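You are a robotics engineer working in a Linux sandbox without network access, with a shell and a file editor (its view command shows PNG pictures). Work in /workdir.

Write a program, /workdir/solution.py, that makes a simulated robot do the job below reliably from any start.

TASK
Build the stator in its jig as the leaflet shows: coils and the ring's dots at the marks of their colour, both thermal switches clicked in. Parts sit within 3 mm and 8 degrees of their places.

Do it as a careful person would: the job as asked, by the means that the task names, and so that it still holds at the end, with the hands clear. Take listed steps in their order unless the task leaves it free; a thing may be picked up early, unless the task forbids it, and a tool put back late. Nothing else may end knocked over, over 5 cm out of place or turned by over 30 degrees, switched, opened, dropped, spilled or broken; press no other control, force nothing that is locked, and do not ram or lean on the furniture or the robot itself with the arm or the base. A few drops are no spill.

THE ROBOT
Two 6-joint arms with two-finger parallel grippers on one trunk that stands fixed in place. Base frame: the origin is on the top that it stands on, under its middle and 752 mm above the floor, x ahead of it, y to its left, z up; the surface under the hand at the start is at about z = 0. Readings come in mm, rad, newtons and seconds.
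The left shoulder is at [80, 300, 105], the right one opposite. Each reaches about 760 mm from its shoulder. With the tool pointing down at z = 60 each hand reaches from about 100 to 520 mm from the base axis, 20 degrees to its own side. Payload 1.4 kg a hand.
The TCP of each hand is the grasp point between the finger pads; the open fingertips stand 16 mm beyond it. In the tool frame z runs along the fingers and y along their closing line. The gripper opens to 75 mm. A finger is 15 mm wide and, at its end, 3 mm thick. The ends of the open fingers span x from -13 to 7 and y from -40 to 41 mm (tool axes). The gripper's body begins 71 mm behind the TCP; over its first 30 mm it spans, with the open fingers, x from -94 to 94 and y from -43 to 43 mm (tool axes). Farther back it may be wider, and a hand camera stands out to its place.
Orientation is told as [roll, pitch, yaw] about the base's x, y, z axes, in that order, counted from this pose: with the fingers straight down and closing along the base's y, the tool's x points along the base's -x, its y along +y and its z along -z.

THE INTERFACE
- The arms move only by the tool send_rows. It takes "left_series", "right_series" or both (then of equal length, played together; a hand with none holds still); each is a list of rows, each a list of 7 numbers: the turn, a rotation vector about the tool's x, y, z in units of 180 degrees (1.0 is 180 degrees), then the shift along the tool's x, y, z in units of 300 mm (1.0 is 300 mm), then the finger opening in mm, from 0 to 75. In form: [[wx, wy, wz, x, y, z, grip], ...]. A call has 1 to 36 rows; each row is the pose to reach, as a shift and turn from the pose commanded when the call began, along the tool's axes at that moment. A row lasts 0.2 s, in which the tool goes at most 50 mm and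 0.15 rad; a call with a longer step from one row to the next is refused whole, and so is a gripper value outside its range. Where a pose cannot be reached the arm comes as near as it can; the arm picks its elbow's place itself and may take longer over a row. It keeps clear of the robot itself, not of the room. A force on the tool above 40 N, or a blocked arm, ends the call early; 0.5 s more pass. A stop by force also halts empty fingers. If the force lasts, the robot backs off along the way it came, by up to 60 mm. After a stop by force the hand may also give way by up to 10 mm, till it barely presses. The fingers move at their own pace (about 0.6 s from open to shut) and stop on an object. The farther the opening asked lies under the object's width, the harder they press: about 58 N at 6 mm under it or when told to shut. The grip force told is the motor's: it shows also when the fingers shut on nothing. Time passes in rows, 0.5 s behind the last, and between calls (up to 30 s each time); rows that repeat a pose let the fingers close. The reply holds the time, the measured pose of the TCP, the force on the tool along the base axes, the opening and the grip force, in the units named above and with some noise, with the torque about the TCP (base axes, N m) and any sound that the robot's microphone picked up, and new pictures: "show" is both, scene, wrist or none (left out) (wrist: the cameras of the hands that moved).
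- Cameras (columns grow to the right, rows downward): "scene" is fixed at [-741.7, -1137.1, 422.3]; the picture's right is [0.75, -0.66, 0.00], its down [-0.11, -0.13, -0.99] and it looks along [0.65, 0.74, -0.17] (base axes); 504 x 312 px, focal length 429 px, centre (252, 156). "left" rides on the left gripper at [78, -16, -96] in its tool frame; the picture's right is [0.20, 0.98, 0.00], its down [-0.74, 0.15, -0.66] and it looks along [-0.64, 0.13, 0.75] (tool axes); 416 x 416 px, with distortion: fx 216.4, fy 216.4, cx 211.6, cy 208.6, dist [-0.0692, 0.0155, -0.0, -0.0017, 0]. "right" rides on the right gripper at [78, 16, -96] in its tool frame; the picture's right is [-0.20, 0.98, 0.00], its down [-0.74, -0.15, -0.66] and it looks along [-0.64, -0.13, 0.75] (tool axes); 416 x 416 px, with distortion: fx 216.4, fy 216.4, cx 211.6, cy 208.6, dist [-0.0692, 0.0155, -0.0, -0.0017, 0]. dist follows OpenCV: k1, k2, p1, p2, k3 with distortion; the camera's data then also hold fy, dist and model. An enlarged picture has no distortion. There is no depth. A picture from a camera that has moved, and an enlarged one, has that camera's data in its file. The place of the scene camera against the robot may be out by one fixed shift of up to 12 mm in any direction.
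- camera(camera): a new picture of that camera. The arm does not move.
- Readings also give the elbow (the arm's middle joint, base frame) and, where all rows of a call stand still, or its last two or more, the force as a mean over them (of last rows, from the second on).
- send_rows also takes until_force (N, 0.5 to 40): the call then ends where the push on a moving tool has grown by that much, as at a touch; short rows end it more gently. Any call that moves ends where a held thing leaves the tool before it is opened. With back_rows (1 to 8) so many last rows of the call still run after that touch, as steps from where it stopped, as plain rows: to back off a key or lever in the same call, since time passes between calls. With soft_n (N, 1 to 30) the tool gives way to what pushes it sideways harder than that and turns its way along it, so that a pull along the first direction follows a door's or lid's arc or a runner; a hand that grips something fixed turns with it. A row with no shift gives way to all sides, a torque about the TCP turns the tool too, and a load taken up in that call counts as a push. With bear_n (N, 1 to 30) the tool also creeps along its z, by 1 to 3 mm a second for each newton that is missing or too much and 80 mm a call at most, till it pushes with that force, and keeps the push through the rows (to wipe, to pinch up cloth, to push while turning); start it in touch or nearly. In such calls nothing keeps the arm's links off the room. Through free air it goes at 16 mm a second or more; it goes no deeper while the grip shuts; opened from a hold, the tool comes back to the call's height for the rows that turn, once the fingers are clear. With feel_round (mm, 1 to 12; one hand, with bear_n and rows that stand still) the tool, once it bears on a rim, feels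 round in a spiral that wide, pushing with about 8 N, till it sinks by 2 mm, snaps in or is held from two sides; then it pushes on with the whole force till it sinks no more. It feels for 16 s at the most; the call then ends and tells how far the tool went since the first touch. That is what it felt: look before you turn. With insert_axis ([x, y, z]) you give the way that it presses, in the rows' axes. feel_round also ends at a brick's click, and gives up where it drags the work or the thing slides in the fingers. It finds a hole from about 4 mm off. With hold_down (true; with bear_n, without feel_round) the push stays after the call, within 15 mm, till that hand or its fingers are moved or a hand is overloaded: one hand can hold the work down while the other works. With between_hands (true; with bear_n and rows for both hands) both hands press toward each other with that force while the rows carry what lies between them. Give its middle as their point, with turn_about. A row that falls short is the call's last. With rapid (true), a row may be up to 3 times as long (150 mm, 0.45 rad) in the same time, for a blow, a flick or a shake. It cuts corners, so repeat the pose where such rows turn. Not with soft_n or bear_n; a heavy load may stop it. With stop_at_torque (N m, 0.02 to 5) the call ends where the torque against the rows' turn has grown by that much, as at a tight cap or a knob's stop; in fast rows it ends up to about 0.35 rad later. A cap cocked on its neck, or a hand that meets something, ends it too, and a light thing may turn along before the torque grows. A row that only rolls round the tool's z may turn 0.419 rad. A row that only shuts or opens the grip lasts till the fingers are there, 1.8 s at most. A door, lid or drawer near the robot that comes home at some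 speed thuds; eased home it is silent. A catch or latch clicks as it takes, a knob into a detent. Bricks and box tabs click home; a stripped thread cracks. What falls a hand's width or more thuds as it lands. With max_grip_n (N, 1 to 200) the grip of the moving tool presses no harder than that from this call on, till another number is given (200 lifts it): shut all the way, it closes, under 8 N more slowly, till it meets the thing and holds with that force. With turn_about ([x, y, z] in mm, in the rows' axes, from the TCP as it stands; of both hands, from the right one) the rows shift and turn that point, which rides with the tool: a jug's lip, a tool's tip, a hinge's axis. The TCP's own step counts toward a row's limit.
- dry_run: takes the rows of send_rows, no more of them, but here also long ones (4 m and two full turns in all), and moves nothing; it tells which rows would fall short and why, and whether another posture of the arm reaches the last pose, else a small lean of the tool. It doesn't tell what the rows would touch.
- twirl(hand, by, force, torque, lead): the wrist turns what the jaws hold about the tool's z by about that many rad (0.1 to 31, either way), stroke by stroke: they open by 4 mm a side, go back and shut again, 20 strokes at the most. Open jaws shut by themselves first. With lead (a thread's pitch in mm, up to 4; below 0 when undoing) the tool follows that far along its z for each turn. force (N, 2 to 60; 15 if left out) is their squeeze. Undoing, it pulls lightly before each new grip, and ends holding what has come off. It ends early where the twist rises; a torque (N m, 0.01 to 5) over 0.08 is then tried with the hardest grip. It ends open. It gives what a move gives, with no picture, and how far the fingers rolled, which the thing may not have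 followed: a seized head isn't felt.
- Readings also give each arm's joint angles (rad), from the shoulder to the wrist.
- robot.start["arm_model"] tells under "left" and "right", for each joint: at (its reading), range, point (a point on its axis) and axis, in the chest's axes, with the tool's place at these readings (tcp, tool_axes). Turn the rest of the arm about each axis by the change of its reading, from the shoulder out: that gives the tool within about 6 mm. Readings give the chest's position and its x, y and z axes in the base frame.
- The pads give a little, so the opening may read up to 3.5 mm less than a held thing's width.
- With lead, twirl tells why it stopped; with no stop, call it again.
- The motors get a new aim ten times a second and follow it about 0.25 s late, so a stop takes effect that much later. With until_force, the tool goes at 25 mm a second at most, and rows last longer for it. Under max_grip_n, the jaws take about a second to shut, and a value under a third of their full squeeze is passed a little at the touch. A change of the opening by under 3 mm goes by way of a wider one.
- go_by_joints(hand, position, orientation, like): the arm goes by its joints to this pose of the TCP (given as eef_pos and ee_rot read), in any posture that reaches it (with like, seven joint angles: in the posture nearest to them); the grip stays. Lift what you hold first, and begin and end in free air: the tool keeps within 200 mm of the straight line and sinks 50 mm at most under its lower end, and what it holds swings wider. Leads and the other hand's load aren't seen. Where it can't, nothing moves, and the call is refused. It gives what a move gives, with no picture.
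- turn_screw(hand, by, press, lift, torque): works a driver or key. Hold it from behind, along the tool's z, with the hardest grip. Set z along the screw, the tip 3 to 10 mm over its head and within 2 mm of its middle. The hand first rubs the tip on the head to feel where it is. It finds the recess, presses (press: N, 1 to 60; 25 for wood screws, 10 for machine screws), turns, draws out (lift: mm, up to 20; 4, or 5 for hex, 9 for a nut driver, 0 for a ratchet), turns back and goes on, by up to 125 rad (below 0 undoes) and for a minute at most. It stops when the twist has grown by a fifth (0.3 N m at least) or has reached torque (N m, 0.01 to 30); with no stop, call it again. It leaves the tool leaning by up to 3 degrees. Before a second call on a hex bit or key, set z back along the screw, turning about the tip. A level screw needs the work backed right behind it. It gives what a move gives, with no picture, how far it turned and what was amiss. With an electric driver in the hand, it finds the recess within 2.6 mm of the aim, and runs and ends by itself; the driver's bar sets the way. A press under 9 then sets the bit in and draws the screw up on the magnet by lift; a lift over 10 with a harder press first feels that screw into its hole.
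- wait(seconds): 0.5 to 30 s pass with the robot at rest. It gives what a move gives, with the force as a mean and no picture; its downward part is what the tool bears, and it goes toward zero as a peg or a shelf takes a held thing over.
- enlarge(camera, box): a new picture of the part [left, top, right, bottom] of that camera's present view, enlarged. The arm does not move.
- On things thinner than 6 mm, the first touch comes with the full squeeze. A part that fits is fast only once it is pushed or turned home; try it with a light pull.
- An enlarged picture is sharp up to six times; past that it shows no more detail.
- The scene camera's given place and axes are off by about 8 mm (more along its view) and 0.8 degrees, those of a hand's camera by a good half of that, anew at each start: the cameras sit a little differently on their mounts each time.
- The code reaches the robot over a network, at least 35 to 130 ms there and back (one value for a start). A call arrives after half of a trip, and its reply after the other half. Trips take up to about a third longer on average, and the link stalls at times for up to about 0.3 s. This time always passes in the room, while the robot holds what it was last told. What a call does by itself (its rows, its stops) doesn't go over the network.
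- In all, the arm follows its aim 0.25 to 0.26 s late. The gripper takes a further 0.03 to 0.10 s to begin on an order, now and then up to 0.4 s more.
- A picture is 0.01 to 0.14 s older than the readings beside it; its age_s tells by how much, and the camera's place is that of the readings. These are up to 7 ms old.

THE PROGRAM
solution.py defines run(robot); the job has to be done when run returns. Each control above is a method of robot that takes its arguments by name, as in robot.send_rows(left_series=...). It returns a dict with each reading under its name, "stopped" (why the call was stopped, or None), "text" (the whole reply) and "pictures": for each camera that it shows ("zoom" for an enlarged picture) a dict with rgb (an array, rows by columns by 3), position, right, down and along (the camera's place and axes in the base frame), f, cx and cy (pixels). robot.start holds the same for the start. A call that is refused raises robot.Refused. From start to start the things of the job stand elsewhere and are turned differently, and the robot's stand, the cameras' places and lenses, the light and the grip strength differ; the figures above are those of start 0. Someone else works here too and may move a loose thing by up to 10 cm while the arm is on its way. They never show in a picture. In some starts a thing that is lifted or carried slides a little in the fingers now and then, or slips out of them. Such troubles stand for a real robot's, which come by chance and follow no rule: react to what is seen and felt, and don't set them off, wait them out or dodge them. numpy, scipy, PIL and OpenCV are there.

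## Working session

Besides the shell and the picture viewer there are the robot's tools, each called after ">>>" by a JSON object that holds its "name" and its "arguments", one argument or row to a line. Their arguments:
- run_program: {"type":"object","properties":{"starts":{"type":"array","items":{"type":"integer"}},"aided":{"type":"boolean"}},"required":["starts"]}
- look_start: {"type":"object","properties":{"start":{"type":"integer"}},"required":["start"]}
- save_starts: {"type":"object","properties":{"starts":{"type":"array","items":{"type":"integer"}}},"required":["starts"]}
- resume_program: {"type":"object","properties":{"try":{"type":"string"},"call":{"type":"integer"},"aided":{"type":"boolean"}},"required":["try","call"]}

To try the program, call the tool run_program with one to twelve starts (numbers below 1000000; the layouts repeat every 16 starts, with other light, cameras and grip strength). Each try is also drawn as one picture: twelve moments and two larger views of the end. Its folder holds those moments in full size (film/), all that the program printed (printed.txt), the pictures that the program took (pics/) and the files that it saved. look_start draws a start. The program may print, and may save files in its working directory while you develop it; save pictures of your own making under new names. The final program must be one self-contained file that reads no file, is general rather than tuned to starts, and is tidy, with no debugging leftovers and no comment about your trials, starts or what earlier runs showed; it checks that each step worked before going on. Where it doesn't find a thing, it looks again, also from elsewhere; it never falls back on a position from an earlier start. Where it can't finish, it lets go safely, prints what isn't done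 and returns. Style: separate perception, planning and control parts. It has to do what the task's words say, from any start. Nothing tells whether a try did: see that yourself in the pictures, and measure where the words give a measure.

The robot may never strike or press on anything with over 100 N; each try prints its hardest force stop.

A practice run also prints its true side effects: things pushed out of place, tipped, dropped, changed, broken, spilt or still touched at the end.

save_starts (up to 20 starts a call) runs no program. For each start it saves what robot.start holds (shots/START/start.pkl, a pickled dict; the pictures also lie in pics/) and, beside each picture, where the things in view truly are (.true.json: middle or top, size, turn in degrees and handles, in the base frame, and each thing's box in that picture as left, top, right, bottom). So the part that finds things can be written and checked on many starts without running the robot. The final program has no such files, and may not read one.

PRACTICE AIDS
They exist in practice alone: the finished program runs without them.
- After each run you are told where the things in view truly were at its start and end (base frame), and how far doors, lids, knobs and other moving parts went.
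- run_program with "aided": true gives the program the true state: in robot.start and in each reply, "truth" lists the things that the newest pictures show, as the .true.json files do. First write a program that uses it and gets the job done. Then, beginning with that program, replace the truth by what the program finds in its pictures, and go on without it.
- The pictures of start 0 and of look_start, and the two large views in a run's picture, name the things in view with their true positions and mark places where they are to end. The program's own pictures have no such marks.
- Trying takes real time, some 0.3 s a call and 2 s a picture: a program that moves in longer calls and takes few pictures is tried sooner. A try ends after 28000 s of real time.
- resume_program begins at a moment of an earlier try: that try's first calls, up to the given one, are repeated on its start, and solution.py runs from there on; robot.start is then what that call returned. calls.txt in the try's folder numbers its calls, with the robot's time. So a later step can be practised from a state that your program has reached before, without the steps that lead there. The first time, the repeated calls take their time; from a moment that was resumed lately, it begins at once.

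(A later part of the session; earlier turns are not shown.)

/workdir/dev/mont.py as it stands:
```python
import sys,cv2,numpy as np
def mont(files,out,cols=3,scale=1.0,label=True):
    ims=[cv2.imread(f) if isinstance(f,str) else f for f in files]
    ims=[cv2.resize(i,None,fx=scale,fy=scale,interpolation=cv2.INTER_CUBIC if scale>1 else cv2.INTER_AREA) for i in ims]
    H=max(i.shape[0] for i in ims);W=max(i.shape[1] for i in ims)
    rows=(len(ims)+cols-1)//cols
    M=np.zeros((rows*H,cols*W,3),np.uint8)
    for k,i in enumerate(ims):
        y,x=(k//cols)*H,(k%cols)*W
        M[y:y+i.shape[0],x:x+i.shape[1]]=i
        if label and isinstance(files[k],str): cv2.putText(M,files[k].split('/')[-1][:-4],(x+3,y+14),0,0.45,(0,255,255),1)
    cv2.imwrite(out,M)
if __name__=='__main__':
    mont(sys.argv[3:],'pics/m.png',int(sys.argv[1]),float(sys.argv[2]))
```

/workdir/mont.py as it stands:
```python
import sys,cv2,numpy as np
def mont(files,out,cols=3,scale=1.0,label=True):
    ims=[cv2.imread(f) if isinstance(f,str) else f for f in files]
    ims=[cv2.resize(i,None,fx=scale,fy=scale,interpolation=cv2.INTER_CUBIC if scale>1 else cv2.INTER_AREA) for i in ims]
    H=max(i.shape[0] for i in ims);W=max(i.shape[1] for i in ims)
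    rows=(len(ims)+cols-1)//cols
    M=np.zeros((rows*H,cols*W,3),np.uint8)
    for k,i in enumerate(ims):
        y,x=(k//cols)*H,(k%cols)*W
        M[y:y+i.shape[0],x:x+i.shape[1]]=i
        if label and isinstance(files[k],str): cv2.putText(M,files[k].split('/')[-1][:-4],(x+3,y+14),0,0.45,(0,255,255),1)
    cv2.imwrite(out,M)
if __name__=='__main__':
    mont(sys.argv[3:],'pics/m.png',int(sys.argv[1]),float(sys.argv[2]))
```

```bash
cd /workdir && sed -n 300,571p src/d_perception.py
```

```text
    rays, pixels = unit(grid - picture.eye), picture.project(grid)
    reach, paints, _, owners = cast(bodies, picture.eye, rays)
    beyond, behind, _, _ = cast(others, picture.eye, rays)
    shown = (owners >= 0) & picture.inside(pixels) & (reach <= beyond)
    if shown.sum() < 10:
        return 0.0, 0.0
    evidence = paint_evidence(tint(picture.sample(pixels[None, shown])[0]), paints[shown], behind[shown])
    ideal = paint_evidence(tint(ALBEDO[paints[shown]]), paints[shown], behind[shown])
    return evidence.sum() / max(ideal.sum(), 0.2 * shown.sum()), shown.sum() / np.sum(owners >= 0)


def has_other_colour(pictures, body, pose, others):
    """Whether a body is a coil, and the pictures show one of another colour in its place."""
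    def agreement(coil):
        return sum(np.prod(colour_agreement(picture, [(coil, pose)], picture.hand + others)) for picture in pictures)

    return body in COILS.values() and max(map(agreement, COILS.values())) > agreement(body) + 0.02


ON_THE_BENCH = certainty(10, 10, .4, .0015, .0015, .3)
ON_ANY_LEVEL, ANYHOW = certainty(10, 10, 10, .0015, .0015, .3), certainty(10, 10, 10, .25, .25, .25)


def settle(pictures, bodies, pose, others, prior, spans=(3, 2, 1.2, 0.8, 0.6), least_shown=0.5):
    """Refines the pose of some bodies; returns it and how sure it is (0 to 1), by their edges and their colours."""
    origin = shift(*apply(pose, bodies[0][0].centre))
    movers = [(body, inverse(origin) @ pose @ own) for body, own in bodies]
    motion, _, share = fit_edges([(picture, origin, movers, picture.hand + others) for picture in pictures], prior, spans)
    pose = origin @ motion @ inverse(origin) @ pose
    placed = [(body, pose @ own) for body, own in bodies]
    agreement, shown = np.array([colour_agreement(picture, placed, picture.hand + others) for picture in pictures]).T
    if bodies[0][0] is WEDGE:  # in the shade it looks like the bench, but its edges are crisp
        share, agreement = share ** 2, agreement + 0.4
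    if share > 0.3 and has_other_colour(pictures, bodies[0][0], pose, others):
        return pose, 0.0
    return pose, share * np.clip(agreement @ shown / (shown.sum() + 1e-6) / 0.55, 0, 1) * min(1, shown.max() / least_shown)


def locate(picture, body, poses, point, span, others):
    """The pose, among some on the bench, in which a body shows near a point, and how sure that is."""
    bodies = [(body, np.eye(4))]
    poses = best_distinct(match_poses(picture, bodies, poses, point, span, picture.hand + others), 4)
    return max((settle([picture], bodies, pose, others, ON_THE_BENCH) for pose in poses), key=lambda entry: entry[1])


def locate_rack(picture, point, angle, others):
    """Like locate for the full rack; its outline is fitted first, since one wedge is easily taken for the next."""
    bare, poses = [(RACK, np.eye(4))], [turn(Z, angle + k * 2.5 * DEG) for k in range(-3, 4)]
    for span in (55, 25):
        pose = match_poses(picture, bare, poses, point, span, picture.hand + others)[0][1]
        point = apply(pose, RACK.centre)
    starts = [settle([picture], bare, pose @ shift(y=step), others, ON_THE_BENCH, (12, 8, 5, 3))[0] for step in range(-30, 31, 10)]
    full = bare + [(WEDGE, slot) for slot in RACK_SLOTS]
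    return max((settle([picture], full, start, others, ON_THE_BENCH, least_shown=1) for start in starts), key=lambda entry: entry[1])


def locate_anyhow(pictures, body, resting_poses, most_tilt, point, span, low_things, tall_things):
    """The pose of a body that may lie or lean in any way near a point, from two pictures, and how sure that is."""
    def stirred(pose, spread):
        return [pose @ turn(unit(error), np.linalg.norm(error), body.centre) for error in errors * spread]

    def tumbled(picture):
        turns = Rotation.random(1200, random_state=0).as_matrix()
        poses = [frame(rotation, point - rotation @ body.centre) for rotation in turns if rotation[2, 2] >= np.cos(most_tilt)]
        for spread, count in ((9 * DEG, 12), (4 * DEG, 8)):
            poses = best_distinct(match_poses(picture, bodies, poses, point, span, picture.hand + others), count, 2 * spread)
            poses += [near for pose in poses for near in stirred(pose, spread)]
        return poses

    def levelled(pose):
        down = max((-rest[2, :3] for rest in resting_poses), key=lambda down: -pose[2, :3] @ down)
        return pose @ shift(*body.centre) @ frame(tipped(down, -pose[2, :3])) @ shift(*-body.centre)

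    def refined(pose, first, second, prior):
        """The second picture gives the depth, and is shifted to agree with the first. A level pose is the likelier."""
        pose, sureness = settle([first], bodies, pose, others, prior)
        if sureness < 0.2:
            return pose, 0.0
        origin = shift(*apply(pose, body.centre))
        sight, other_sight = unit(origin[:3, 3] - [first.eye, second.eye])
        aside, twists = unit(np.cross(sight, other_sight)), twist_grid(np.arange(-25, 25, 0.7), np.arange(-2, 2.1), 0, 0, 0, 0)
        twists[:, :3] = twists[:, :2] @ [sight, aside]
        view = second, origin, [(body, inverse(origin) @ pose)], second.hand + others
        found = search_edges(view, twists, certainty(8, 8, 8, .03, .03, .03))[0][:3, 3]
        pair = first, second.shifted(-np.clip(found @ aside, -2.5, 2.5) * aside)
        pose, sureness = settle(pair, bodies, shift(*found @ sight * sight) @ pose, others, prior, (2, 1.2, 0.8, 0.6))
        deepest = 8 if body is WEDGE and pose[2, 2] > 0.99 else 2.2  # it may stand in a slot of the rack
        is_borne = -deepest < gap([(body, pose)], low_things, lowest([(body, pose)]) + 1) < 4
        is_free = gap([(body, pose)], tall_things, 8) >= 8  # the leaflet's margin looks much like a wedge
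        is_near = apart(apply(pose, body.centre), point) < 1.5 * span
        return pose, (sureness + 0.08 * (prior is ON_ANY_LEVEL)) * (is_borne and is_free and is_near)

    def best():
        return max(results, key=lambda entry: entry[1])

    bodies, errors, others = [(body, np.eye(4))], np.random.default_rng(0).normal(size=(20, 3)), low_things + tall_things
    results = []
    for poses_for, priors in ((lambda picture: resting_poses, (ON_ANY_LEVEL, ANYHOW)), (tumbled, (ANYHOW,))):
        for first, second in itertools.permutations(pictures):
            matches = match_poses(first, bodies, poses_for(first), point, span, first.hand + others)
            results += [refined(start, first, second, prior) for start in best_distinct(matches, 5) for prior in priors]
        if 0.15 < best()[1] < 0.75:
            results += [refined(start, *pictures[::(-1) ** k], ANYHOW) for k, start in enumerate(stirred(best()[0], 6 * DEG))]
        results += [refined(levelled(best()[0]), *pair, ON_ANY_LEVEL) for pair in itertools.permutations(pictures)]
        if best()[1] > 0.7:
            break
    return best()


def by_its_nose(pictures, pose):
    """Of the two poses in which a fallen wedge covers the same place, that in which its cut corners show darker than the square ones."""
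    def brightness(pose):
        corners = (box(-11.6, 11.6, 0, 0, 0.6, 0.6) + 2.3 * Y * np.sign(apply(inverse(pose), picture.eye)[1]) for picture in pictures)
        return sum(picture.sample(picture.project(apply(pose, spots))[None]).sum() for picture, spots in zip(pictures, corners))

    return pose if pose[2, 2] > 0.9 else min(pose, pose @ turn(Y, np.pi, WEDGE.centre), key=brightness)


def locate_over_seat(pictures, body, seat, most_lift, others):
    """The pose of a body that may sit in a seat or stand straight above it, and how sure that is."""
    lifts, results = twist_grid(0, 0, np.arange(-1, most_lift, 0.5), 0, 0, 0), []
    for picture in pictures:
        motion = search_edges((picture, seat, [(body, np.eye(4))], picture.hand + others), lifts, certainty(1, 1, 3, .01, .01, .02))[0]
        results.append(settle(pictures, [(body, np.eye(4))], seat @ motion, others, certainty(1, 1, 2, .01, .01, .02), (1, 0.6), 0.12))
    return max(results, key=lambda entry: entry[1])


# ---- The jig, the hand and the leaflet ----

def mark_hexagons(picture):
    """Poses and mark colours of what looks like the jig's ring of six marks, the fullest first."""
    masks = colour_masks(picture.rgb)
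    spots = [(k, pixel, point) for k, colour in enumerate(COLOURS)
             for pixel, point in blobs(picture, masks[colour], PLATE_TOP, 50, 290)]
    marks = prism(circle(MARK_RADIUS, 6), 0, 0)[:6]
    found = {}
    for (first, _, a), (second, _, b) in itertools.permutations(spots, 2):
        if first == second or abs(apart(a, b) / MARK_RADIUS - 1) > 0.25:
            continue
        centre = a + spin(Z, 60 * DEG) @ (b - a)
        colours = [(first + k * (second - first)) % 3 for k in range(6)]
        pairs = [(k, n) for k in range(6) for n, (colour, _, point) in enumerate(spots)
                 if colour == colours[k] and apart(point, centre + turned(a - centre, 60 * k)) < 16]
        if len({k for k, _ in pairs}) == len(pairs) >= 4:
            pose = shift(*centre) @ turn(Z, np.arctan2(*(a - centre)[1::-1]))
            found[frozenset(n for _, n in pairs)] = pairs, pose, tuple(COLOURS[colour] for colour in colours)
    for pairs, pose, colours in sorted(found.values(), key=lambda entry: -len(entry[0]))[:4]:
        local, pixels = marks[[k for k, _ in pairs]], np.array([spots[n][1] for _, n in pairs])
        for _ in range(5):
            now = picture.project(apply(pose, local))
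            slope = np.stack([(picture.project(apply(pose @ from_twist(1e-3 * axis), local)) - now).ravel() / 1e-3
                              for axis in np.eye(6)], 1)
            step = np.linalg.solve(slope.T @ slope + certainty(30, 30, 10, .05, .05, .3), slope.T @ (pixels - now).ravel())
            pose = pose @ from_twist(step)
        if pose[2, 2] > np.cos(15 * DEG) and abs(pose[2, 3] - PLATE_TOP) < 45:
            yield pose, colours


def find_jig(picture, expected=None):
    """(sureness, pose, mark colours, information) of the empty jig in a picture, or None.

    expected: its pose and mark colours as far as they are known.
    """
    results = []
    for pose, colours in mark_hexagons(picture):
        for k in range(6):
            marks, start = colours[k:] + colours[:k], pose @ turn(Z, 60 * k * DEG)
            if marks[0] == 'red' and (expected is None or marks == expected[1] and angle_between(start, expected[0]) < 30 * DEG):
                view = picture, start, [(jig_body(marks), np.eye(4))], picture.hand
                motion, information, share = fit_edges([view], certainty(10, 10, 10, .1, .1, .1), (3, 1.5, 0.7, 0.5))
                agreement, _ = colour_agreement(picture, [(jig_body(marks), start @ motion)], picture.hand)
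                if share > 0.6:
                    results.append((share * agreement, start @ motion, marks, information))
    return max(results, key=lambda entry: entry[0], default=None)


def fit_mount(pictures, mount):
    """The camera's pose in the frame of the fingers, from pictures of them."""
    views = [(picture, picture.pose @ inverse(mount), hand_scene(np.eye(4), picture.opening), []) for picture in pictures]
    motion, _, _ = fit_edges(views, certainty(5, 5, 5, .006, .006, .006), (10, 8, 6, 4, 3, 2, 1.2, 0.8, 0.8))
    return inverse(motion) @ mount


def find_leaflet(pictures):
    """The leaflet as a tent on the line where white meets the bench: (body, pose), or None."""
    feet = []
    for picture in pictures:
        masks = colour_masks(picture.rgb)
        white = cv2.morphologyEx(np.uint8(masks['white']), cv2.MORPH_OPEN, np.ones((5, 5)))
        rim = cv2.dilate(white, np.ones((3, 3))) > white
        rows, columns = np.nonzero(rim & (cv2.dilate(np.uint8(masks['bench']), np.ones((5, 5))) > 0))
        if len(rows):
            points = picture.on_level(np.c_[columns, rows], 0)
            nearer = picture.project(points - 12 * unit((points - picture.eye) * (1, 1, 0)))
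            nearer = np.clip(nearer, 0, picture.size - 1).astype(int)
            points = points[masks['bench'][nearer[:, 1], nearer[:, 0]], :2]
            feet.append(np.unique((points / 3).round(), axis=0) * 3)
    feet = np.vstack(feet + [np.zeros((0, 2))])
    feet = feet[(np.hypot(*feet.T) > 330) & (np.hypot(*feet.T) < 850)]
    best = 40, None, None
    for angle in np.arange(-90, 90, 1.5) * DEG:
        out = feet @ (np.cos(angle), np.sin(angle))
        counts = np.convolve(np.histogram(out, np.arange(340, 760, 4))[0], np.ones(3), 'same')
        if counts.max() > best[0]:
            best = counts.max(), angle, 342 + 4 * counts.argmax()
    if best[1] is None:
        return None
    pose = turn(Z, best[1]) @ shift(best[2])
    local = apply(inverse(pose), np.c_[feet, np.zeros(len(feet))])
    low, high = np.percentile(local[abs(local[:, 0]) < 6, 1], (1, 99))
    tent = [(x, y, z) for x, z in ((0, 0), (96, 268), (193, 0)) for y in (min(low, high - 425), max(high, low + 425))]
    return Body([(np.array(tent), 'white', 0)]), pose


# ---- Loose things ----

def dark_outlines(picture, hand):
    """Places where the yoke or the wedge rack may stand: ('yoke' or 'rack', point, heading)."""
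    steps = np.arange(-520, 521, 5.0)
    grid = picture.eye * (1, 1, 0) + np.stack([*np.meshgrid(steps, steps), np.full((len(steps),) * 2, 15)], -1)
    pixels, rays = picture.project(grid), unit(grid - picture.eye)
    seen = picture.inside(pixels) & (rays[..., 2] < -0.42)
    seen[seen] = cast(hand, picture.eye, rays[seen])[3] < 0
    masks = colour_masks(picture.sample(pixels))
    x, y = np.meshgrid(steps[72:-72], steps[72:-72])

    def share(mask, region, unseen):
        return cv2.filter2D(np.float32(np.where(seen, mask, unseen)), -1, np.float32(region / region.sum()),
                            borderType=cv2.BORDER_CONSTANT)

    radius = np.hypot(x, y)
    merits = [('yoke', 0.0, share(masks['dark'], abs(radius - 47) < 7, 0.4) - share(masks['dark'], abs(radius - 80) < 12, 0.2)
               - 0.3 * share(masks['dark'], radius < 18, 0.5))]
    for angle in np.arange(0, 180, 7.5) * DEG:
        across, along = abs(x * np.cos(angle) + y * np.sin(angle)), abs(y * np.cos(angle) - x * np.sin(angle))
        bar = (across < 18) & (along < 120)
        merits.append(('rack', angle, share(masks['dark'] | masks['white'], bar, 0.4)
                       - share(masks['dark'], (across < 60) & (along < 150) & ((across > 30) | (along > 130)), 0.2)
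                       - np.maximum(share(masks['white'], bar, 0) - 0.35, 0) * 2))
    for kind in ('yoke', 'rack'):
        _, angle, merit = max((entry for entry in merits if entry[0] == kind), key=lambda entry: entry[2].max())
        if merit.max() > 0.5:
            yield kind, grid[np.unravel_index(merit.argmax(), merit.shape)], angle


def colour_patches(picture, known, kinds):
    """Places where the colour of some kinds of part shows and the known things do not explain it: (kind, point, no heading)."""
    masks = colour_masks(picture.rgb)
    masks['green'] = cv2.morphologyEx(np.uint8(masks['green']), cv2.MORPH_CLOSE, np.ones((3, 3))) > 0
    coarse = np.stack(np.meshgrid(*(np.arange(0.5, size, 2) for size in picture.size)), -1)
    paints = np.uint8(cast(known, picture.eye, picture.rays(coarse))[1].reshape(coarse.shape[:2]))
    paints = cv2.resize(paints, tuple(picture.size), interpolation=cv2.INTER_NEAREST)
    masks['pale'] &= cv2.blur(np.float32(masks['bench'] | (paints > 0)), (41, 41)) > 0.4  # the floor is pale too
    signs = [('ring', 'green', ['green'], 14, 500, 6000), ('switch', 'orange', ['orange', 'copper', 'red', 'yellow', 'brass'], 12, 35, 450),
             ('wedge', 'pale', ['white', 'steel', 'finger'], 12, 60, 2200),
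             ('yoke', 'dark', ['plate', 'iron', 'steel', 'finger', 'black', 'white'], 24, 50, 9000)]
    signs, found = signs + [(colour, colour, [colour], 30, 90, 2000) for colour in COLOURS], []
    for kind, mask, alike, *bounds in (sign for sign in signs if sign[0] in kinds):
        explained = cv2.dilate(np.uint8(np.isin(paints, [PAINT_NAMES.index(name) for name in alike])), np.ones((5, 5)))
        found += [(kind, point, None) for _, point in blobs(picture, masks[mask] & (explained == 0), *bounds, known)]
    return found


def is_vacant(picture, point, radius, others):
    """Whether nothing but bench shows round a point."""
    spots = point * (1, 1, 0) + np.vstack([prism(circle(share * radius, 24), 0, 0)[:24] for share in (0.2, 0.4, 0.6, 0.8, 1)])
    pixels = picture.project(spots)
    shown = picture.inside(pixels) & (cast(others, picture.eye, unit(spots - picture.eye))[3] < 0)
    strange = (abs(tint(picture.sample(pixels[None])[0]) - tint(ALBEDO[0])) > (0.12, 0.12, 0.75)).any(1)
    return np.sum(strange & shown) <= 8 + 0.1 * shown.sum()
```

```bash
cd /workdir && cat dev/ed.py dev/x8.py dev/show.py dev/g.sh mk.sh mkfinal.sh; ls dev; ls runs | tail -20; df -h /workdir | tail -1
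```

```text
import re
def sub(f,a,b):
    f='/workdir/src/'+f;s=open(f).read();assert s.count(a)==1,(f,s.count(a),a);open(f,'w').write(s.replace(a,b))
def redef(f,name,text,indent=''):
    """replace a def/class (at that indent) by text"""
    f='/workdir/src/'+f;s=open(f).read()
    m=re.search(r'^%s(def|class) %s\b.*\n(?:(?:%s[ ].*)?\n)*'%(indent,name,indent),s,re.M);assert m,name
    old=m.group(0);tail='\n'*(len(old)-len(old.rstrip('\n')))
    open(f,'w').write(s[:m.start()]+(text.strip('\n')+tail if text else '')+s[m.end():])
def add(f,text):
    f='/workdir/src/'+f;s=open(f).read();open(f,'w').write(s.rstrip('\n')+'\n\n'+('' if text.lstrip('\n').startswith(' ') else '\n')+text.strip('\n')+'\n\n\n')
import traceback
build=run
def run(robot):
    robot=Log(robot)
    for n in ('locate','locate_rack','search_edges','fit_edges','locate_anyhow','locate_over_seat'): record(n,lambda:robot.n)
    try: build(robot)
    except Exception as e:
        print(traceback.format_exc());_print('CRASH',robot.n,repr(e)[:200])
    _print(open('out.txt').read().strip().split('\n')[-1][:100])
exec(open('/workdir/dev/sl.py').read())
run=sys.argv[1];calls=eval(sys.argv[2]);cols=int(sys.argv[3]) if len(sys.argv)>3 else 3;ims=[]
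for name,n,a,k,r in records('/workdir/runs/'+run):
    if n in calls and name in('fit_edges','search_edges'):
        picture,origin,movers,others=a[0][0] if name=='fit_edges' else a[0]
        try: ims.append(ov(picture,[(b,origin@r[0]@p) for b,p in movers]+others,len(movers),'%d %.2f'%(n,r[-1])))
        except Exception as e: ims.append(np.clip(picture.rgb[:400,:400,::-1],0,255).astype(np.uint8))
mont(ims[:12],'/workdir/pics/m.png',cols,float(sys.argv[4]) if len(sys.argv)>4 else 1)
# summary of a run from the first drop on
awk '/OWN DROP|left the tool|left the fingers/{f=1} f' runs/$1/out.txt | grep -E "^==|OWN|examine|^[a-z]+:|^ width|down|touched|again|GIVEN|^#" | grep -v "own drop" | sed 's/array//g;s/np.float64//g' | tr -s ' ' | cut -c1-150
#!/bin/sh
cd /workdir; cat src/[a-h]_*.py dev/rec.py dev/tail0.py "$@" > solution.py; python3 -m py_compile solution.py
#!/bin/sh
cd /workdir; python3 - <<'PY'
import glob,re
s=''.join(open(f).read() for f in sorted(glob.glob('src/[a-h]_*.py')))
s=''.join(l for l in s.splitlines(True) if not l.rstrip().endswith('#dbg'))
s=re.sub(r'\n{4,}','\n\n\n',s).rstrip('\n')+'\n'
open('solution.py','w').write(s)
PY
python3 -m py_compile solution.py; wc solution.py
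C0.pkl
D.pkl
D2.pkl
Z.pkl
Z2.pkl
arm0.py
base.py
c0.py
cal0.pkl
cal16.pkl
cal32.pkl
cam.py
cfg.py
do.py
dots.py
e1.py
e2.py
e3.py
e4.py
e5.py
e6.py
ed.py
eng.py
ffit.py
fitkin.py
fitkin2.py
fitkin3.py
g.sh
holds.py
holds2.py
k.py
kin.py
lib.py
lint.py
mc.py
models.py
mont.py
paints.py
pf2.py
pfit.py
plan.py
rec.py
reg.sh
sc.py
sc2.py
sc3.py
sc4.py
sc5.py
sc6.py
show.py
sl.py
stat.py
t.py
t1.py
t10.py
t11.py
t12.py
t13.py
t14.py
t15.py
t16.py
t17.py
t18.py
t19.py
t2.py
t20.py
t21.py
t22.py
t23.py
t24.py
t25.py
t3.py
t30.py
t31.py
t32.py
t33.py
t34.py
t4.py
t5.py
t6.py
t7.py
t8.py
t9.py
tail0.py
topview.py
x1.py
x10.py
x10b.py
x11.py
x12.py
x13.py
x14.py
x15.py
x2.py
x3.py
x4.py
x5.py
x6.py
x7.py
x8.py
x9.py
045_start96
046_start101
046_start109
046_start96
047_start200
047_start201
047_start202
047_start203
047_start204
047_start205
047_start206
047_start207
047_start208
047_start209
047_start210
047_start211
048_start200
048_start201
048_start206
048_start211
/dev/vda        252G  9.5G   72G  12% /
```

```bash
cd /workdir && cat dev/sl.py dev/rec.py dev/tail0.py | head -150; sed 's/array//g;s/np.float64//g' runs/048_start211/out.txt | tr -s ' ' | cut -c1-150 | grep -v "world\|guide" | awk '/^== blue/{f=1} f' | head -190
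```

```text
import glob,pickle,sys,time,json,os
for _f in sorted(glob.glob('/workdir/src/[a-h]_*.py')): exec(compile(open(_f).read(),_f,'exec'))
sys.path.insert(0,'/workdir/dev')
from mont import mont
np.set_printoptions(precision=2,suppress=True,linewidth=200)
def overlay(picture,scene,count,scale=1,text='',gain=1.2):
    im=cv2.resize(np.clip(picture.rgb[...,::-1]*gain,0,255).astype(np.uint8),None,fx=scale,fy=scale,interpolation=cv2.INTER_CUBIC)
    if count:
        for u in visible_edges(picture,scene,count)[1]: cv2.circle(im,tuple((((u+0.5)*scale-0.5)*16).round().astype(int).tolist()),11,(0,255,0),-1,cv2.LINE_AA,4)
    cv2.putText(im,text,(3,14),0,0.5,(0,255,255),1)
    return im
def reading(r,s): return frame(Rotation.from_euler('xyz',r[s+'_ee_rot']).as_matrix()@DOWN,r[s+'_eef_pos'])
exec(open('/workdir/dev/rec.py').read())
def ov(picture,scene,count,text,crop=1):
    im=np.clip(picture.rgb[...,::-1]*1.25,0,255).astype(np.uint8).copy()
    P,u,n,s,f=visible_edges(picture,scene,count);sc=picture.scale(P.mean(0));off,g=seek_edges(picture,u,n,s,f,max(1.5,0.6*sc));ok=(g>2.5)&(abs(off)<3*np.hypot(.3,.07*sc))
    c=u.mean(0);h=max(60,int(abs(u-c).max()*1.15));k=400/(2*h)
    im=cv2.warpAffine(im,np.array([[k,0,200-k*c[0]],[0,k,200-k*c[1]]]),(400,400),flags=cv2.INTER_CUBIC)
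    for p,o in zip((u-c)*k+200,ok): cv2.circle(im,tuple((p*16).round().astype(int).tolist()),14,(0,255,0) if o else (255,0,255),-1,cv2.LINE_AA,4)
    cv2.putText(im,text,(3,14),0,0.5,(0,255,255),1);return im
exec(open('/workdir/dev/tail0.py').read().replace('def overlay','def overlay_').replace('_print=print\ndef print','def _unused'))
import pickle,io
def _names():
    d={'YOKE':YOKE,'WEDGE':WEDGE,'SWITCH':SWITCH,'RACK':RACK,'PALM':PALM,'WRIST':WRIST,'MAST':MAST,'PARKED_ARM':PARKED_ARM,'FINGERS[1]':FINGERS[1],'FINGERS[-1]':FINGERS[-1]}
    d.update({'COILS[%r]'%c:COILS[c] for c in COLOURS})
    for p in itertools.permutations(COLOURS): d['jig_body(%r)'%(p*2,)]=jig_body(p*2);d['ring_body(%r)'%(p*2,)]=ring_body(p*2)
    return {id(b):n for n,b in d.items()}
_N={}
class _P(pickle.Pickler):
    def persistent_id(s,o):
        if isinstance(o,Body):
            if not _N: _N.update(_names())
            return ('B',_N.get(id(o)) or 'Body([(np.array(%r),"white",0)])'%o.corners.tolist())
        if isinstance(o,Picture):
            d=dict(o.__dict__);raw=d['data']['rgb'];d['bal']=d.pop('rgb').mean((0,1))/raw.mean((0,1))
            d['data']=dict(d['data'],rgb=cv2.imencode('.png',raw)[1]);return ('P',d)
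        if isinstance(o,Part): return ('T',{k:v for k,v in o.__dict__.items() if k!='sort'})
class _U(pickle.Unpickler):
    def persistent_load(s,p):
        if p[0]=='B': return eval(p[1])
        if p[0]=='T': o=Part.__new__(Part);o.__dict__.update(p[1]);o.sort=sort_of(o.kind);return o
        d=p[1];d['data']['rgb']=cv2.imdecode(d['data']['rgb'],1);o=Picture(d['data'],d['pose'],d['bal']);o.__dict__.update(d);return o
def records(path,name=None):
    f=open(path+'/rec.pkl','rb')
    while True:
        try: h=pickle.load(f)
        except EOFError: return
        if name is None or h[0]==name: yield h[:2]+tuple(_U(io.BytesIO(h[2])).load())
_DEPTH=0
def record(name,counter):
    f=globals()[name]
    def g(*a,**k):
        global _DEPTH
        _DEPTH+=1
        try: r=f(*a,**k)
        finally: _DEPTH-=1
        if _DEPTH: return r
        b=io.BytesIO();_P(b).dump((a,k,r))
        with open('rec.pkl','ab') as o: pickle.dump((name,counter(),b.getvalue()),o)
        return r
    globals()[name]=g
import pickle, time, os, sys
np.set_printoptions(precision=2,suppress=True,linewidth=200)
class Log:
    def __init__(s,robot): s.r=robot; s.start=robot.start; s.log=[]; s.Refused=robot.Refused; s.n=0
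    def __getattr__(s,n):
        def f(**k):
            s.n+=1; r=getattr(s.r,n)(**k); extra=[l for l in r['text'].split('\n') if not l.startswith(('t:','left','right','chest','hardest','stops so')) or 'out of reach' in l] if n in('send_rows','go_by_joints','wait') else []
            if extra: print('TEXT',s.n,extra,[q for q in r if q not in s.start and 'joints allow' not in q])
            return r
        return f
_fit=fit_edges;DBG=[]
def overlay(picture,scene,count,text=''):
    im=np.clip(picture.rgb[...,::-1]*1.2,0,255).astype(np.uint8).copy()
    if count:
        for u in visible_edges(picture,scene,count)[1]: cv2.circle(im,tuple((u*16).round().astype(int).tolist()),11,(0,255,0),-1,cv2.LINE_AA,4)
    cv2.putText(im,text,(3,14),0,0.5,(0,255,255),1)
    return im
def dump(cell,name):
    b=cell.bench
    S=dict(busy=cell.busy,jig=b.jig,marks=b.marks,rack=b.rack and b.rack[1],leaflet=b.leaflet and (b.leaflet[0].corners,b.leaflet[1]),
      parts=[{k:v for k,v in p.__dict__.items() if k not in('body','sort')} for p in b.parts],losses=b.losses,
      loads={s:a.load and (b.parts.index(a.load.part),a.load.grip.__dict__,a.load.slip) for s,a in cell.arms.items()},
      arms={s:({k:v for k,v in a.__dict__.items() if k not in('robot','model','reply','load','pressed')},a.model.__dict__,{k:v for k,v in a.reply.items() if k!='pictures'}) for s,a in cell.arms.items()})
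    pickle.dump(S,open(name,'wb'))
def restore(robot,name):
    S=pickle.load(open(name,'rb'));cell=Cell.__new__(Cell);b=cell.bench=Bench();cell.arms={};cell.busy=S.get('busy',set(SIDES))
    b.losses=S.get('losses',[]);b.jig,b.marks=S['jig'],S['marks'];b.rack=None if S['rack'] is None else (RACK,S['rack'])
    b.leaflet=S['leaflet'] and (Body([(S['leaflet'][0],'white',0)]),S['leaflet'][1])
    for d in S['parts']:
        p=Part(d['kind'],cell.body_of(d['kind']),d['pose']);p.__dict__.update(d);b.parts.append(p)
    for s,(d,m,r) in S['arms'].items():
        a=cell.arms[s]=Arm.__new__(Arm);a.pressed=None;a.trim,a.arrivals=np.array([-.1,0,-.27,-.1,0,-.1])*DEG*(1 if s=='left' else np.array([0,0,1,0,0,0])),5;a.__dict__.update(d);a.robot=robot;a.reply=r;a.model=ArmModel.__new__(ArmModel);a.model.__dict__.update(m)
        l=S.get('loads',{}).get(s);a.load=l and Load(b.parts[l[0]],Grip(**{k:v for k,v in l[1].items() if k!='key'}),l[2] if l[2].ndim==2 else from_twist(l[2]))
    return cell
_print=print
def print(*a):
    with open('out.txt','a') as f: _print(*[round(float(x),2) if isinstance(x,(float,np.floating)) else x for x in a],file=f)
def tw(p): return to_twist(p)*(1,1,1,57.3,57.3,57.3)
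ARRIVALS=[]

def CHECKPOINT(cell,tag):
    n=cell.arms['left'].robot.n;dump(cell,'state%d.pkl'%n);print('#',n,tag,round(time.process_time()),round(time.time()-T0));pickle.dump(ARRIVALS,open('arrivals.pkl','wb'))
T0=time.time()

def MISHAP(cell,kind,f):
    n=cell.arms['left'].robot.n;dump(cell,'state%d.pkl'%n);_print(n,kind,str(f)[:90],[(s[0],a.tool[:3,3].round()) for s,a in cell.arms.items() if s in cell.busy])
    global _BAD;_BAD=_BAD+1 if 'nowhere' in str(f) or 'no way' in str(f) else _BAD
    if _BAD>2: raise SystemError('dev abort')
_BAD=0
== blue left 2.24 True 0 [343.64 298.72 31.68] [-0.17 -0. -0.98] 12 633
 inspect 0.81 [ 0.78 -0.08 -0.35 -0.01 0.01 -0.14]
 inspect 0.83 [ 0.22 1.07 0.2 -0.02 -0. 0.1 ]
 inspect 0.8 [ 0.06 -1.47 0.03 0.04 -0.02 -0.08]
 at grip [-0.24 -1.04 0.41 -0.18 0.16 0.01]
 slips 113.0 0.78 0.78 [0. 0. 0.] 
 fit 0.79 [-0.13 0.03 -0.08 -0.13 -0.01 0.03]
 hold [-0.36 0.03 0.33 -0.13 0.14 0.03] width 11.1
 offset True [ 0.24 -0.28 67.49] [-0.11 -0.12 0.31] [0.0, -0.3, -0.4]
 slips 96.1 0.72 0.72 [0. 0. 0.] 
 fit 0.71 [ 0.1 -0.05 0.04 -0.01 -0.01 -0.1 ]
 hold [-0.26 -0.02 0.37 -0.14 0.14 -0.07] width 11.1
 offset True [-2.09 -0.3 33.67] [-1.82 0.26 0.17] [1.0, -0.4, 0.8]
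 offset False [-2.67 -2.07 26.93] [-2.33 0.31 0.13] [1.0, -0.2, 3.0]
 offset True [-2.79 -1.63 27.55] [-2.29 0.42 -0.17] [1.0, -0.2, 3.0]
 offset False [-3.66 -1.77 27.19] [-2.3 0.42 0.03] [1.0, -0.4, 4.8]
 offset False [-3.32 -1.74 27.12] [-2.2 0.19 -0.09] [-1.2, 1.2, 3.4]
 offset False [-3.19 -1.59 27.32] [-2.2 0.2 -0.03] [0.7, 1.5, 4.2]
 offset False [-2.23 -1.11 27.15] [-2.08 -0.03 0.02] [1.1, 1.2, 3.1]
 offset False [ 0.17 1.25 25.21] [-2.02 -0.48 -0.04] [1.1, 1.8, -0.8]
 offset False [ 0.17 1.25 25.21] [-2.02 -0.48 -0.04] [1.1, 1.8, -0.8]
 offset False [ 0.71 0.51 10.03] [-0.07 0.23 -0.07] [-0.9, 2.3, -2.0]
 offset False [ 0.71 0.51 10.03] [-0.07 0.23 -0.07] [-0.9, 2.3, -2.0]
 offset False [-1.69 -0.05 -0.44] [-0.1 0.37 0.07] [0.6, 0.1, 2.9]
 offset False [-1.69 -0.05 -0.44] [-0.1 0.37 0.07] [0.6, 0.1, 2.9]
 offset False [-1.69 -0.05 -0.44] [-0.1 0.37 0.07] [0.6, 0.1, 2.9]
 seated 0.74 [-0.02 0.31 -0.86 0.03 -0.97 0.32] [0.61 0.61]
# 664 done blue 214 1291
== TEST blue 3 46
== blue left 10.99 False 0 [147.49 277.35 31.32] [ 0.64 -0. -0.77] 18 664
 inspect 0.66 [-0.1 0.5 0.41 0.06 0.03 -0.09]
 inspect 0.7 [0.37 0.36 0.29 0.09 0.09 0.13]
 inspect 0.72 [-0.13 -0.68 -0.14 0.08 0.05 -0.06]
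 at grip [ 0.09 -0.84 0.2 0. 0.17 -0.04]
 slips 70.0 0.79 0.79 [0. 0. 0.] 
 fit 0.77 [-0.15 0.11 -0.1 -0.01 0.1 -0.28]
 hold [-0.06 0.11 0.1 -0.01 0.26 -0.28] width 17.1
 slips 70.0 0.73 0.73 [0. 0. 0.] 
 fit 0.72 [ 0. 0. -0.02 -0.03 0.08 -0.16]
 hold [-0.06 0.11 0.08 -0.04 0.35 -0.44] width 17.1
 down [ 0.36 -0.53 0.11 -0.18 -0.25 0.26]
== blue left 0.93 True 0 [200. 120. 31.5] [ 0. 0. -1.] 12 683
 inspect 0.79 [-0.35 2.71 -0.03 -0. -0.04 0.43]
 inspect 0.8 [ 0.27 0.06 0.02 -0.03 -0.03 -0.01]
 inspect 0.78 [-0.46 -0.89 0.06 -0.02 -0.1 -0.12]
 at grip [-1.48 0.75 -0.02 -0.15 -0.22 0.02]
 slips 84.9 0.65 0.65 [0. 0. 0.] 
 fit 0.79 [-0.34 0.1 0.07 -0.45 -0.05 -0.1 ]
 hold [-1.82 0.11 0.05 -0.45 -0.26 -0.1 ] width 11.4
 offset True [-0.35 0.01 68.5 ] [-1.81 -0.67 -0.4 ] [-0.3, -0.2, -1.1]
 slips 83.9 0.67 0.67 [0. 0. 0.] 
 fit 0.77 [ 0.01 -0.08 0.05 -0.17 -0.02 -0.05]
 hold [-1.81 0.03 0.09 -0.62 -0.29 -0.15] width 11.4
 offset True [-1.44 -1.44 30.04] [-1.76 -0.29 0.04] [2.0, -1.0, -0.8]
 offset False [-1.96 0.54 24.24] [-1.27 -0.38 -0.12] [1.4, -0.8, 0.4]
 offset False [-1.96 0.54 24.24] [-1.27 -0.38 -0.12] [1.4, -0.8, 0.4]
 offset False [-0.66 0.39 8.36] [0.16 0.15 0.22] [-0.1, -0.6, -1.7]
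 offset False [-0.66 0.39 8.36] [0.16 0.15 0.22] [-0.1, -0.6, -1.7]
 offset False [-0.5 1.44 -0.75] [ 0.09 0.04 -0.04] [0.3, -0.3, 3.8]
 offset False [-0.5 1.44 -0.75] [ 0.09 0.04 -0.04] [0.3, -0.3, 3.8]
 offset False [-0.5 1.44 -0.75] [ 0.09 0.04 -0.04] [0.3, -0.3, 3.8]
 seated 0.75 [-0.12 0.51 0.09 -0.01 0.5 -0.13] [0.58 0.82]
# 708 done blue 224 1379
the stator is built
```

```bash
cd /workdir && sed 's/array//g;s/np.float64//g' runs/048_start211/out.txt | tr -s ' ' | cut -c1-130 | grep -v "world\|guide" | awk '/^== yellow.* 29[0-9]$|^== yellow.* 3[01][0-9]$/{f=1} f' | uniq | head -175
```

```text
== yellow left 1.72 True 0 [270.06 305.21 31.55] [-0. -0. -1.] 18 314
 inspect 0.79 [ 0.75 -0.1 -0.12 0.01 0.01 -0.08]
 inspect 0.79 [-0.19 0.45 0.03 0.01 0.01 0.04]
 inspect 0.73 [ 0.21 1.08 -0.04 -0.02 0.02 0.02]
 at grip [ 0.75 0.31 0.76 -0.04 0.24 -0.19]
 slips 56.2 0.53 0.76 [-2. 1.5 0. ] SLID
 fit 0.77 [-1.06 0.05 0.44 0.08 -0.02 -0.05]
 hold [-0.31 0.05 1.2 0.08 0.22 -0.05] width 17.5
 offset True [ 2.12 2.43 70.12] [ 0.4 -0.05 -0.11] [1.3, -0.8, -0.4]
 slips 48.3 0.20 0.48 [0. 5. 0.] SLID
 fit 0.73 [ 1.23 -0.17 3.49 -0.12 0.01 0.03]
 hold [ 0.92 -0.13 4.69 -0.04 0.22 -0.02] width 16.8
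 offset True [ 0.23 1.43 31.89] [-1.61 -0.09 -0.53] [0.2, 0.3, -1.5]
 offset True [ 0.32 0.12 32.92] [-1.69 -0.16 -0.26] [-2.0, 2.9, -2.7]
 offset False [-0.25 -0.81 25.36] [-2.11 -0.21 -0.42] [0.5, 0.5, 0.3]
 offset False [ 0.4 0.24 10.84] [-0.33 -0.01 -0.44] [1.4, -1.3, 0.3]
 offset False [ 0.34 -0.16 4.5 ] [-0.15 0.54 -0.34] [-0.1, -0.1, 5.1]
 slips 22.2 0.24 0.72 [1.5 3.5 0. ] SLID
 fit 0.23 [ 0.17 0.38 5.64 -0.05 0. 0.04]
 hold [ 0.92 -0.13 4.69 -0.04 0.22 -0.02] width 7.2
 offset False [ 0.34 -0.16 4.5 ] [-0.15 0.54 -0.34] [-0.1, -0.1, 5.1]
 offset True [ 1.99 -0.83 5.47] [-0.4 0.28 -0.55] [-0.1, -0.1, 5.1]
 offset False [1.2 0.41 5.64] [-0.42 0.57 -0.57] [0.7, -0.3, 3.3]
 offset False [1.01 0.77 5.45] [-0.43 0.8 -0.58] [-1.8, 3.7, 1.7]
 offset False [0.29 0.09 5.56] [-0.31 0.8 -0.4 ] [-1.2, 0.7, 3.4]
 offset False [0.27 0.51 5.31] [-0.31 0.91 -0.49] [-2.8, 4.0, 1.8]
 offset False [-0.5 0.8 5.42] [-0.2 1.08 -0.41] [-0.4, 1.2, 3.6]
 offset False [-0.75 0.72 5.42] [-0.2 1.08 -0.4 ] [-0.7, 2.0, 3.8]
 offset False [-0.97 0.59 5.33] [-0.21 1.18 -0.4 ] [-1.0, 2.1, 3.5]
 offset False [-1. 0.71 5.33] [-0.21 1.18 -0.4 ] [-1.5, 3.4, 3.4]
 offset False [-1.1 1.2 5.38] [-0.21 1.3 -0.43] [-2.2, 2.9, 4.1]
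 offset False [-1.23 1.14 5.36] [-0.21 1.35 -0.49] [-2.8, 4.6, 2.8]
 offset False [0.87 0.39 5.23] [ 0.09 0.29 -0.18] [-0.2, -0.4, 5.5]
 slips 22.2 0.25 0.71 [2. 3. 0.] SLID
 fit 0.32 [-0.84 0.59 7.19 -0.09 -0. -0.02]
 hold [ 0.92 -0.13 4.69 -0.04 0.22 -0.02] width 7.2
 offset False [0.87 0.39 5.23] [ 0.09 0.29 -0.18] [-0.2, -0.4, 5.5]
 offset True [ 0.82 0.7 67.79] [ 0.26 -0.2 -0.43] [-1.3, -0.2, -1.5]
 slips 34.6 0.20 0.50 [1.5 3.5 0. ] SLID
 fit 0.26 [1.98 0.04 3.14 0.07 0. 0. ]
 hold [ 0.92 -0.13 4.69 -0.04 0.22 -0.02] width 7.2
 offset True [-0.15 0.21 32.81] [ 2.31 -0.2 -0.14] [-0.5, -0.4, -1.3]
 offset False [-0.83 2.4 31.41] [ 2.28 0.09 -0.33] [0.1, -0.8, 3.7]
 offset True [-0.78 0.49 31.72] [ 2.34 -0.1 -0.11] [0.1, -0.8, 3.7]
 offset False [ 3.34 0.95 22.43] [ 1.95 -1.44 -0.24] [0.5, -0.9, -1.5]
 offset False [1.57 0.43 8.73] [ 0.2 -0.17 -0.28] [-0.6, 1.6, -2.4]
 offset False [1.33 0.82 4.54] [ 0.23 0.45 -0.27] [-1.1, 1.4, 5.8]
 slips 22.2 0.26 0.69 [1.5 3.5 0. ] SLID
 fit 0.27 [-0.23 -0.05 6.44 -0.08 0.01 0.07]
 hold [ 0.92 -0.13 4.69 -0.04 0.22 -0.02] width 7.2
 offset False [1.33 0.82 4.54] [ 0.23 0.45 -0.27] [-1.1, 1.4, 5.8]
 offset True [1.69 0.22 5.28] [ 0.02 0.27 -0.58] [-1.1, 1.4, 5.8]
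 offset False [0.64 0.69 5.76] [-0.04 0.8 -0.58] [0.3, -0.3, 4.7]
 offset False [0.53 0.62 5.56] [ 0.11 0.89 -0.68] [-1.2, 1.1, 2.6]
 offset False [0.16 0.32 5.61] [ 0.16 0.92 -0.68] [-1.7, 1.9, 2.9]
 offset False [-0.02 0.1 5.49] [ 0.16 0.91 -0.68] [-2.7, 2.9, 2.2]
 offset False [-0.3 0.02 5.71] [ 0.05 0.97 -0.69] [-2.3, 1.1, 3.5]
 offset False [-0.45 -0.33 5.55] [ 0.04 1.02 -0.69] [-4.1, 2.5, 2.3]
 offset False [-0.7 -0.43 5.69] [-0.07 1.02 -0.69] [-1.8, 1.0, 3.4]
 offset False [-0.77 -0.49 5.68] [-0.07 1.02 -0.69] [-4.2, 3.2, 3.1]
 offset False [-0.84 -0.51 5.67] [-0.08 1.02 -0.58] [-5.0, 4.2, 1.4]
 offset False [-1.11 -0.43 5.68] [-0.07 1.02 -0.58] [-2.9, 0.7, 3.9]
 offset False [1.43 1.79 5.19] [ 0.19 0.24 -0.44] [-2.1, 1.8, 4.8]
 slips 22.2 0.30 0.72 [1.5 3.5 0. ] SLID
 fit 0.34 [-1.55 0.57 8.2 -0.05 -0. 0. ]
 hold [ 0.92 -0.13 4.69 -0.04 0.22 -0.02] width 7.2
 offset False [1.43 1.79 5.19] [ 0.19 0.24 -0.44] [-2.1, 1.8, 4.8]
 offset True [ 0.54 1.17 69.36] [ 0.5 -0.07 -0.12] [-2.6, 3.1, -3.7]
 slips 34.6 0.20 0.49 [3. 1.5 0. ] SLID
 fit 0.28 [ 3.12 -0.08 0.89 0.01 0.01 0.02]
 hold [ 0.92 -0.13 4.69 -0.04 0.22 -0.02] width 7.2
 offset True [-1.1 -0.16 32.96] [-1.63 0.04 -0.19] [-0.3, 0.0, -0.8]
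 offset False [-1.98 1.57 32.17] [-1.55 0.29 -0.48] [0.5, -2.1, 4.3]
 offset True [-1.2 -0.19 32.86] [-1.65 0.12 -0.2 ] [0.5, -2.1, 4.3]
 offset False [-0.23 0.61 32.86] [-1.45 0.12 -0.39] [-0.4, 0.6, 3.8]
 offset False [ 0.63 1.4 32.84] [-1.45 0.12 -0.56] [1.8, -1.6, 3.6]
 offset False [ 1.06 1.59 32.73] [-1.45 -0.11 -0.72] [1.2, 0.2, 3.1]
 offset False [ 5.53 2.17 28.04] [-1.05 -1.2 -0.46] [0.7, 0.3, -0.4]
 offset False [ 2.73 0.74 11.88] [ 0.09 -0.77 -0.28] [-1.4, 2.3, -2.6]
 offset False [2.23 1.65 4.99] [ 0.31 0.14 -0.25] [-1.1, 1.4, 4.1]
 slips 22.2 0.27 0.69 [1.5 3.5 0. ] SLID
 fit 0.37 [-1.49 -0.1 8.23 -0.06 0.01 -0.02]
 hold [ 0.92 -0.13 4.69 -0.04 0.22 -0.02] width 7.2
 offset False [2.23 1.65 4.99] [ 0.31 0.14 -0.25] [-1.1, 1.4, 4.1]
 offset True [2.28 0.4 5.37] [ 0.23 -0.02 -0.27] [-1.1, 1.4, 4.1]
 offset False [1.49 1.48 5.48] [ 0.32 0.45 -0.34] [-0.3, 0.6, 3.5]
 offset False [1.31 1.21 5.38] [ 0.22 0.44 -0.35] [-2.2, 1.5, 1.4]
 offset False [0.94 0.35 5.49] [ 0.1 0.44 -0.23] [-1.0, 0.1, 3.7]
 offset False [ 0.48 -0.1 5.42] [ 0.21 0.71 -0.22] [-2.1, -0.5, 3.9]
 offset False [ 0.39 -0.18 5.37] [ 0.09 0.82 -0.23] [-2.5, 1.8, 1.6]
 offset False [-0.15 -0.29 5.48] [ 0.04 0.82 -0.23] [-3.2, 2.7, 1.9]
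 offset False [-0.37 -0.3 5.58] [ 0.04 0.82 -0.23] [-3.7, 1.4, 3.0]
 offset False [-0.48 -0.51 5.7 ] [-0.13 0.82 -0.24] [-2.9, 1.0, 2.5]
 offset False [-0.66 -0.79 5.45] [-0.31 0.93 -0.36] [-5.9, 5.7, 0.8]
 offset False [-0.69 -0.92 5.45] [-0.31 0.93 -0.36] [-4.8, 2.1, 3.4]
 offset False [0.97 0.34 5.21] [ 0.14 0.25 -0.39] [-1.0, -0.3, 6.2]
 slips 22.2 0.28 0.70 [1.5 3.5 0. ] SLID
 fit 0.36 [-1.65 0.69 8.34 -0.1 -0. 0. ]
 hold [ 0.92 -0.13 4.69 -0.04 0.22 -0.02] width 7.2
 offset False [0.97 0.34 5.21] [ 0.14 0.25 -0.39] [-1.0, -0.3, 6.2]
 offset True [ 0.67 1.51 69.03] [ 0.3 -0.23 -0.31] [-0.9, 0.6, -1.7]
 slips 34.6 0.21 0.49 [1.5 3.5 0. ] SLID
 fit 0.3 [ 3.16 -0.27 0.99 -0.08 0.01 0.02]
 hold [ 0.92 -0.13 4.69 -0.04 0.22 -0.02] width 7.2
 offset True [-0.33 0.81 32.86] [ 2.39 -0.24 -0.33] [-0.4, 0.0, -1.3]
 offset False [-1.24 1.89 32.08] [ 2.45 0.01 -0.4 ] [1.8, -1.6, 5.5]
 offset True [-0.56 0.75 32.75] [ 2.4 -0.17 -0.28] [1.8, -1.6, 5.5]
 offset False [ 0.78 1.69 32.96] [ 2.27 -0.19 -0.58] [-1.3, 1.3, 1.7]
 offset False [ 0.5 0.33 32.89] [ 2.44 -0.09 -0.28] [0.4, 0.0, 1.4]
 offset False [ 4.05 -2.11 31.84] [ 1.71 -1.12 -0.33] [0.9, -2.7, 2.0]
 offset False [ 1.99 -1.04 17.11] [-0.01 -0.52 -0.09] [-1.0, 0.9, -2.1]
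 offset False [3.03 0.41 6.34] [ 0.27 -0.11 -0.27] [-2.0, 3.1, -1.8]
 offset False [2.08 0.76 5.23] [ 0.2 0.06 -0.4 ] [-0.1, -0.6, 5.9]
 slips 22.2 0.27 0.75 [1.5 3.5 0. ] SLID
 fit 0.41 [-1.66 -0.3 8.14 -0. 0. 0.04]
 hold [ 0.92 -0.13 4.69 -0.04 0.22 -0.02] width 7.2
 offset False [2.08 0.76 5.23] [ 0.2 0.06 -0.4 ] [-0.1, -0.6, 5.9]
 offset True [ 2.47 -0.33 5.57] [ 0.04 -0.11 -0.63] [-0.1, -0.6, 5.9]
 offset False [1.51 0.49 5.83] [ 0.22 0.37 -0.58] [-0.9, -0.6, 2.6]
 offset False [1.09 0.46 5.86] [ 0.11 0.37 -0.72] [-0.8, 0.4, 3.1]
 offset False [0.93 0.38 5.86] [ 0.11 0.36 -0.72] [-0.5, 1.0, 3.2]
 offset False [0.46 0.61 6.1 ] [ 0.13 0.47 -0.72] [0.1, 0.6, 3.4]
 offset False [0.08 0.9 6.05] [ 0.16 0.51 -0.73] [-1.0, 0.5, 3.4]
 offset False [-0.12 0.5 5.84] [ 0.24 0.59 -0.71] [-2.8, 1.1, 3.1]
 offset False [-0.36 0.66 5.88] [ 0.18 0.7 -0.73] [-1.7, 1.2, 2.7]
 offset False [-0.66 0.43 5.84] [ 0.18 0.81 -0.72] [-3.0, 2.1, 3.1]
 offset False [-0.79 0.58 5.91] [ 0.3 0.81 -0.72] [-2.5, 0.3, 3.9]
 offset False [-0.88 0.68 6.03] [ 0.18 0.81 -0.73] [-3.5, 3.8, 2.2]
 offset False [1.22 1.25 5.37] [ 0.28 0.21 -0.37] [-2.0, 1.9, 4.6]
 slips 22.2 0.29 0.73 [1.5 3.5 0. ] SLID
 fit 0.33 [-1.25 0.53 7.8 -0.01 -0. -0.02]
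 hold [ 0.92 -0.13 4.69 -0.04 0.22 -0.02] width 7.2
 offset False [1.22 1.25 5.37] [ 0.28 0.21 -0.37] [-2.0, 1.9, 4.6]
yellow: it does not go in
TEXT 438 ['stopped in row 4 (left hand): the held thing left the tool; the commanded pose is now the measured one'] ['stopped in r
yellow: stopped in row 4 (left hand): the held thing left the tool; the commanded pose is now the measured one
 examine yellow [324.21 -8.76 58. ] 0.78 (([329.79, -8.83, 55.24]), ([1., 0., 0.]), (170.99934073935557)) 445
== yellow right 13.2 False 0 [329.79 -8.83 55.24] [-0.26 -0. -0.97] 12 445
 inspect 0.65 [-0.29 -0.66 0.04 0.01 0.03 -0.2 ]
 inspect 0.61 [ 0.29 -0.07 0.06 0.01 0.03 0.04]
 inspect 0.7 [-0.39 0.16 -0.11 -0.05 0.05 0.01]
 at grip [ 4.1 2.15 -0.08 -0.09 0.33 -0.24]
 inspect 0.71 [-0.46 0.43 -0.07 -0.04 0.04 0.09]
 at grip [ 1.13 1.7 -1.44 -0.18 0.17 -0.22]
 slips 144.4 0.58 0.58 [0. 0. 0.] 
 fit 0.64 [ 0.17 0.23 0.27 0.12 -0.02 0.48]
 hold [ 1.3 0.24 -1.17 0.12 0.15 0.48] width 11.1
 slips 144.4 0.60 0.60 [0. 0. 0.] 
 fit 0.55 [-0.56 -0.22 0.71 -0.04 0.01 0.18]
 hold [ 0.74 0.02 -0.47 0.08 0.16 0.66] width 11.1
 down [-0.06 1.69 -2.66 -0.13 -0.14 0.11]
== yellow right 8.57 True 0 [180. 0. 13.19] [ 0.5 -0. -0.87] 12 467
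 inspect 0.43 [ 2.49 -1.73 0.41 0.01 0. 1.24]
 again 0.45 [ 0.4 1.23 -3. 1.22 -0. -0.01]
yellow: it is not where it was
 examine yellow [180.24 -7.99 30. ] 0.67 (([181.72, -1.16, 15.08]), ([ 1., 0., -0.]), (-149.96792229813462)) 477
== yellow right 8.61 True 0 [181.72 -1.16 15.08] [ 0.5 -0. -0.87] 12 477
 inspect 0.54 [ 0.41 -0.57 -0.09 0.01 0.04 0.22]
 inspect 0.51 [ 0.31 -0.04 -0.12 0.01 0.07 0.02]
 inspect 0.55 [-1.22 -0.11 -0.08 0.02 -0.03 -0.05]
 at grip [-7.86 1.23 9.7 -0.85 -1.05 0.52]
 inspect 0.3 [ 0.16 0.29 0.01 -0.01 0.01 0.04]
 at grip [-6.73 -1.8 8.47 -0.6 -1.12 0.82]
 inspect 0.18 [ 0.21 -0.69 0.04 0.01 0. -0.01]
 at grip [-1.22 -3.81 -0.8 0.53 -0.87 0.4 ]
 inspect 0.2 [ 0.23 -0.87 0.08 -0. -0. 0. ]
 at grip [-1.49 -3.51 -0.74 0.87 -1.18 0.45]
 width 20.8
yellow: no grip
== yellow left 9.03 False 0 [181.22 -1.88 14.79] [-0.57 0. -0.82] 12 493
 inspect 0.25 [ 4.44 5.41 0.09 0.01 0.01 -3.43]
 again 0.05 [ 0.05 11.83 -6.04 24.31 -0. 0.02]
yellow: it is not where it was
 examine yellow [178. -10.26 30. ] 0.76 (([178.98, -7.68, 14.66]), ([ 0.48, 0.88, -0. ]), (-136.93838408296233)) 504
== yellow left 9.78 False 0 [178.98 -7.68 14.66] [-0.5 -0.48 -0.72] 18 504
```

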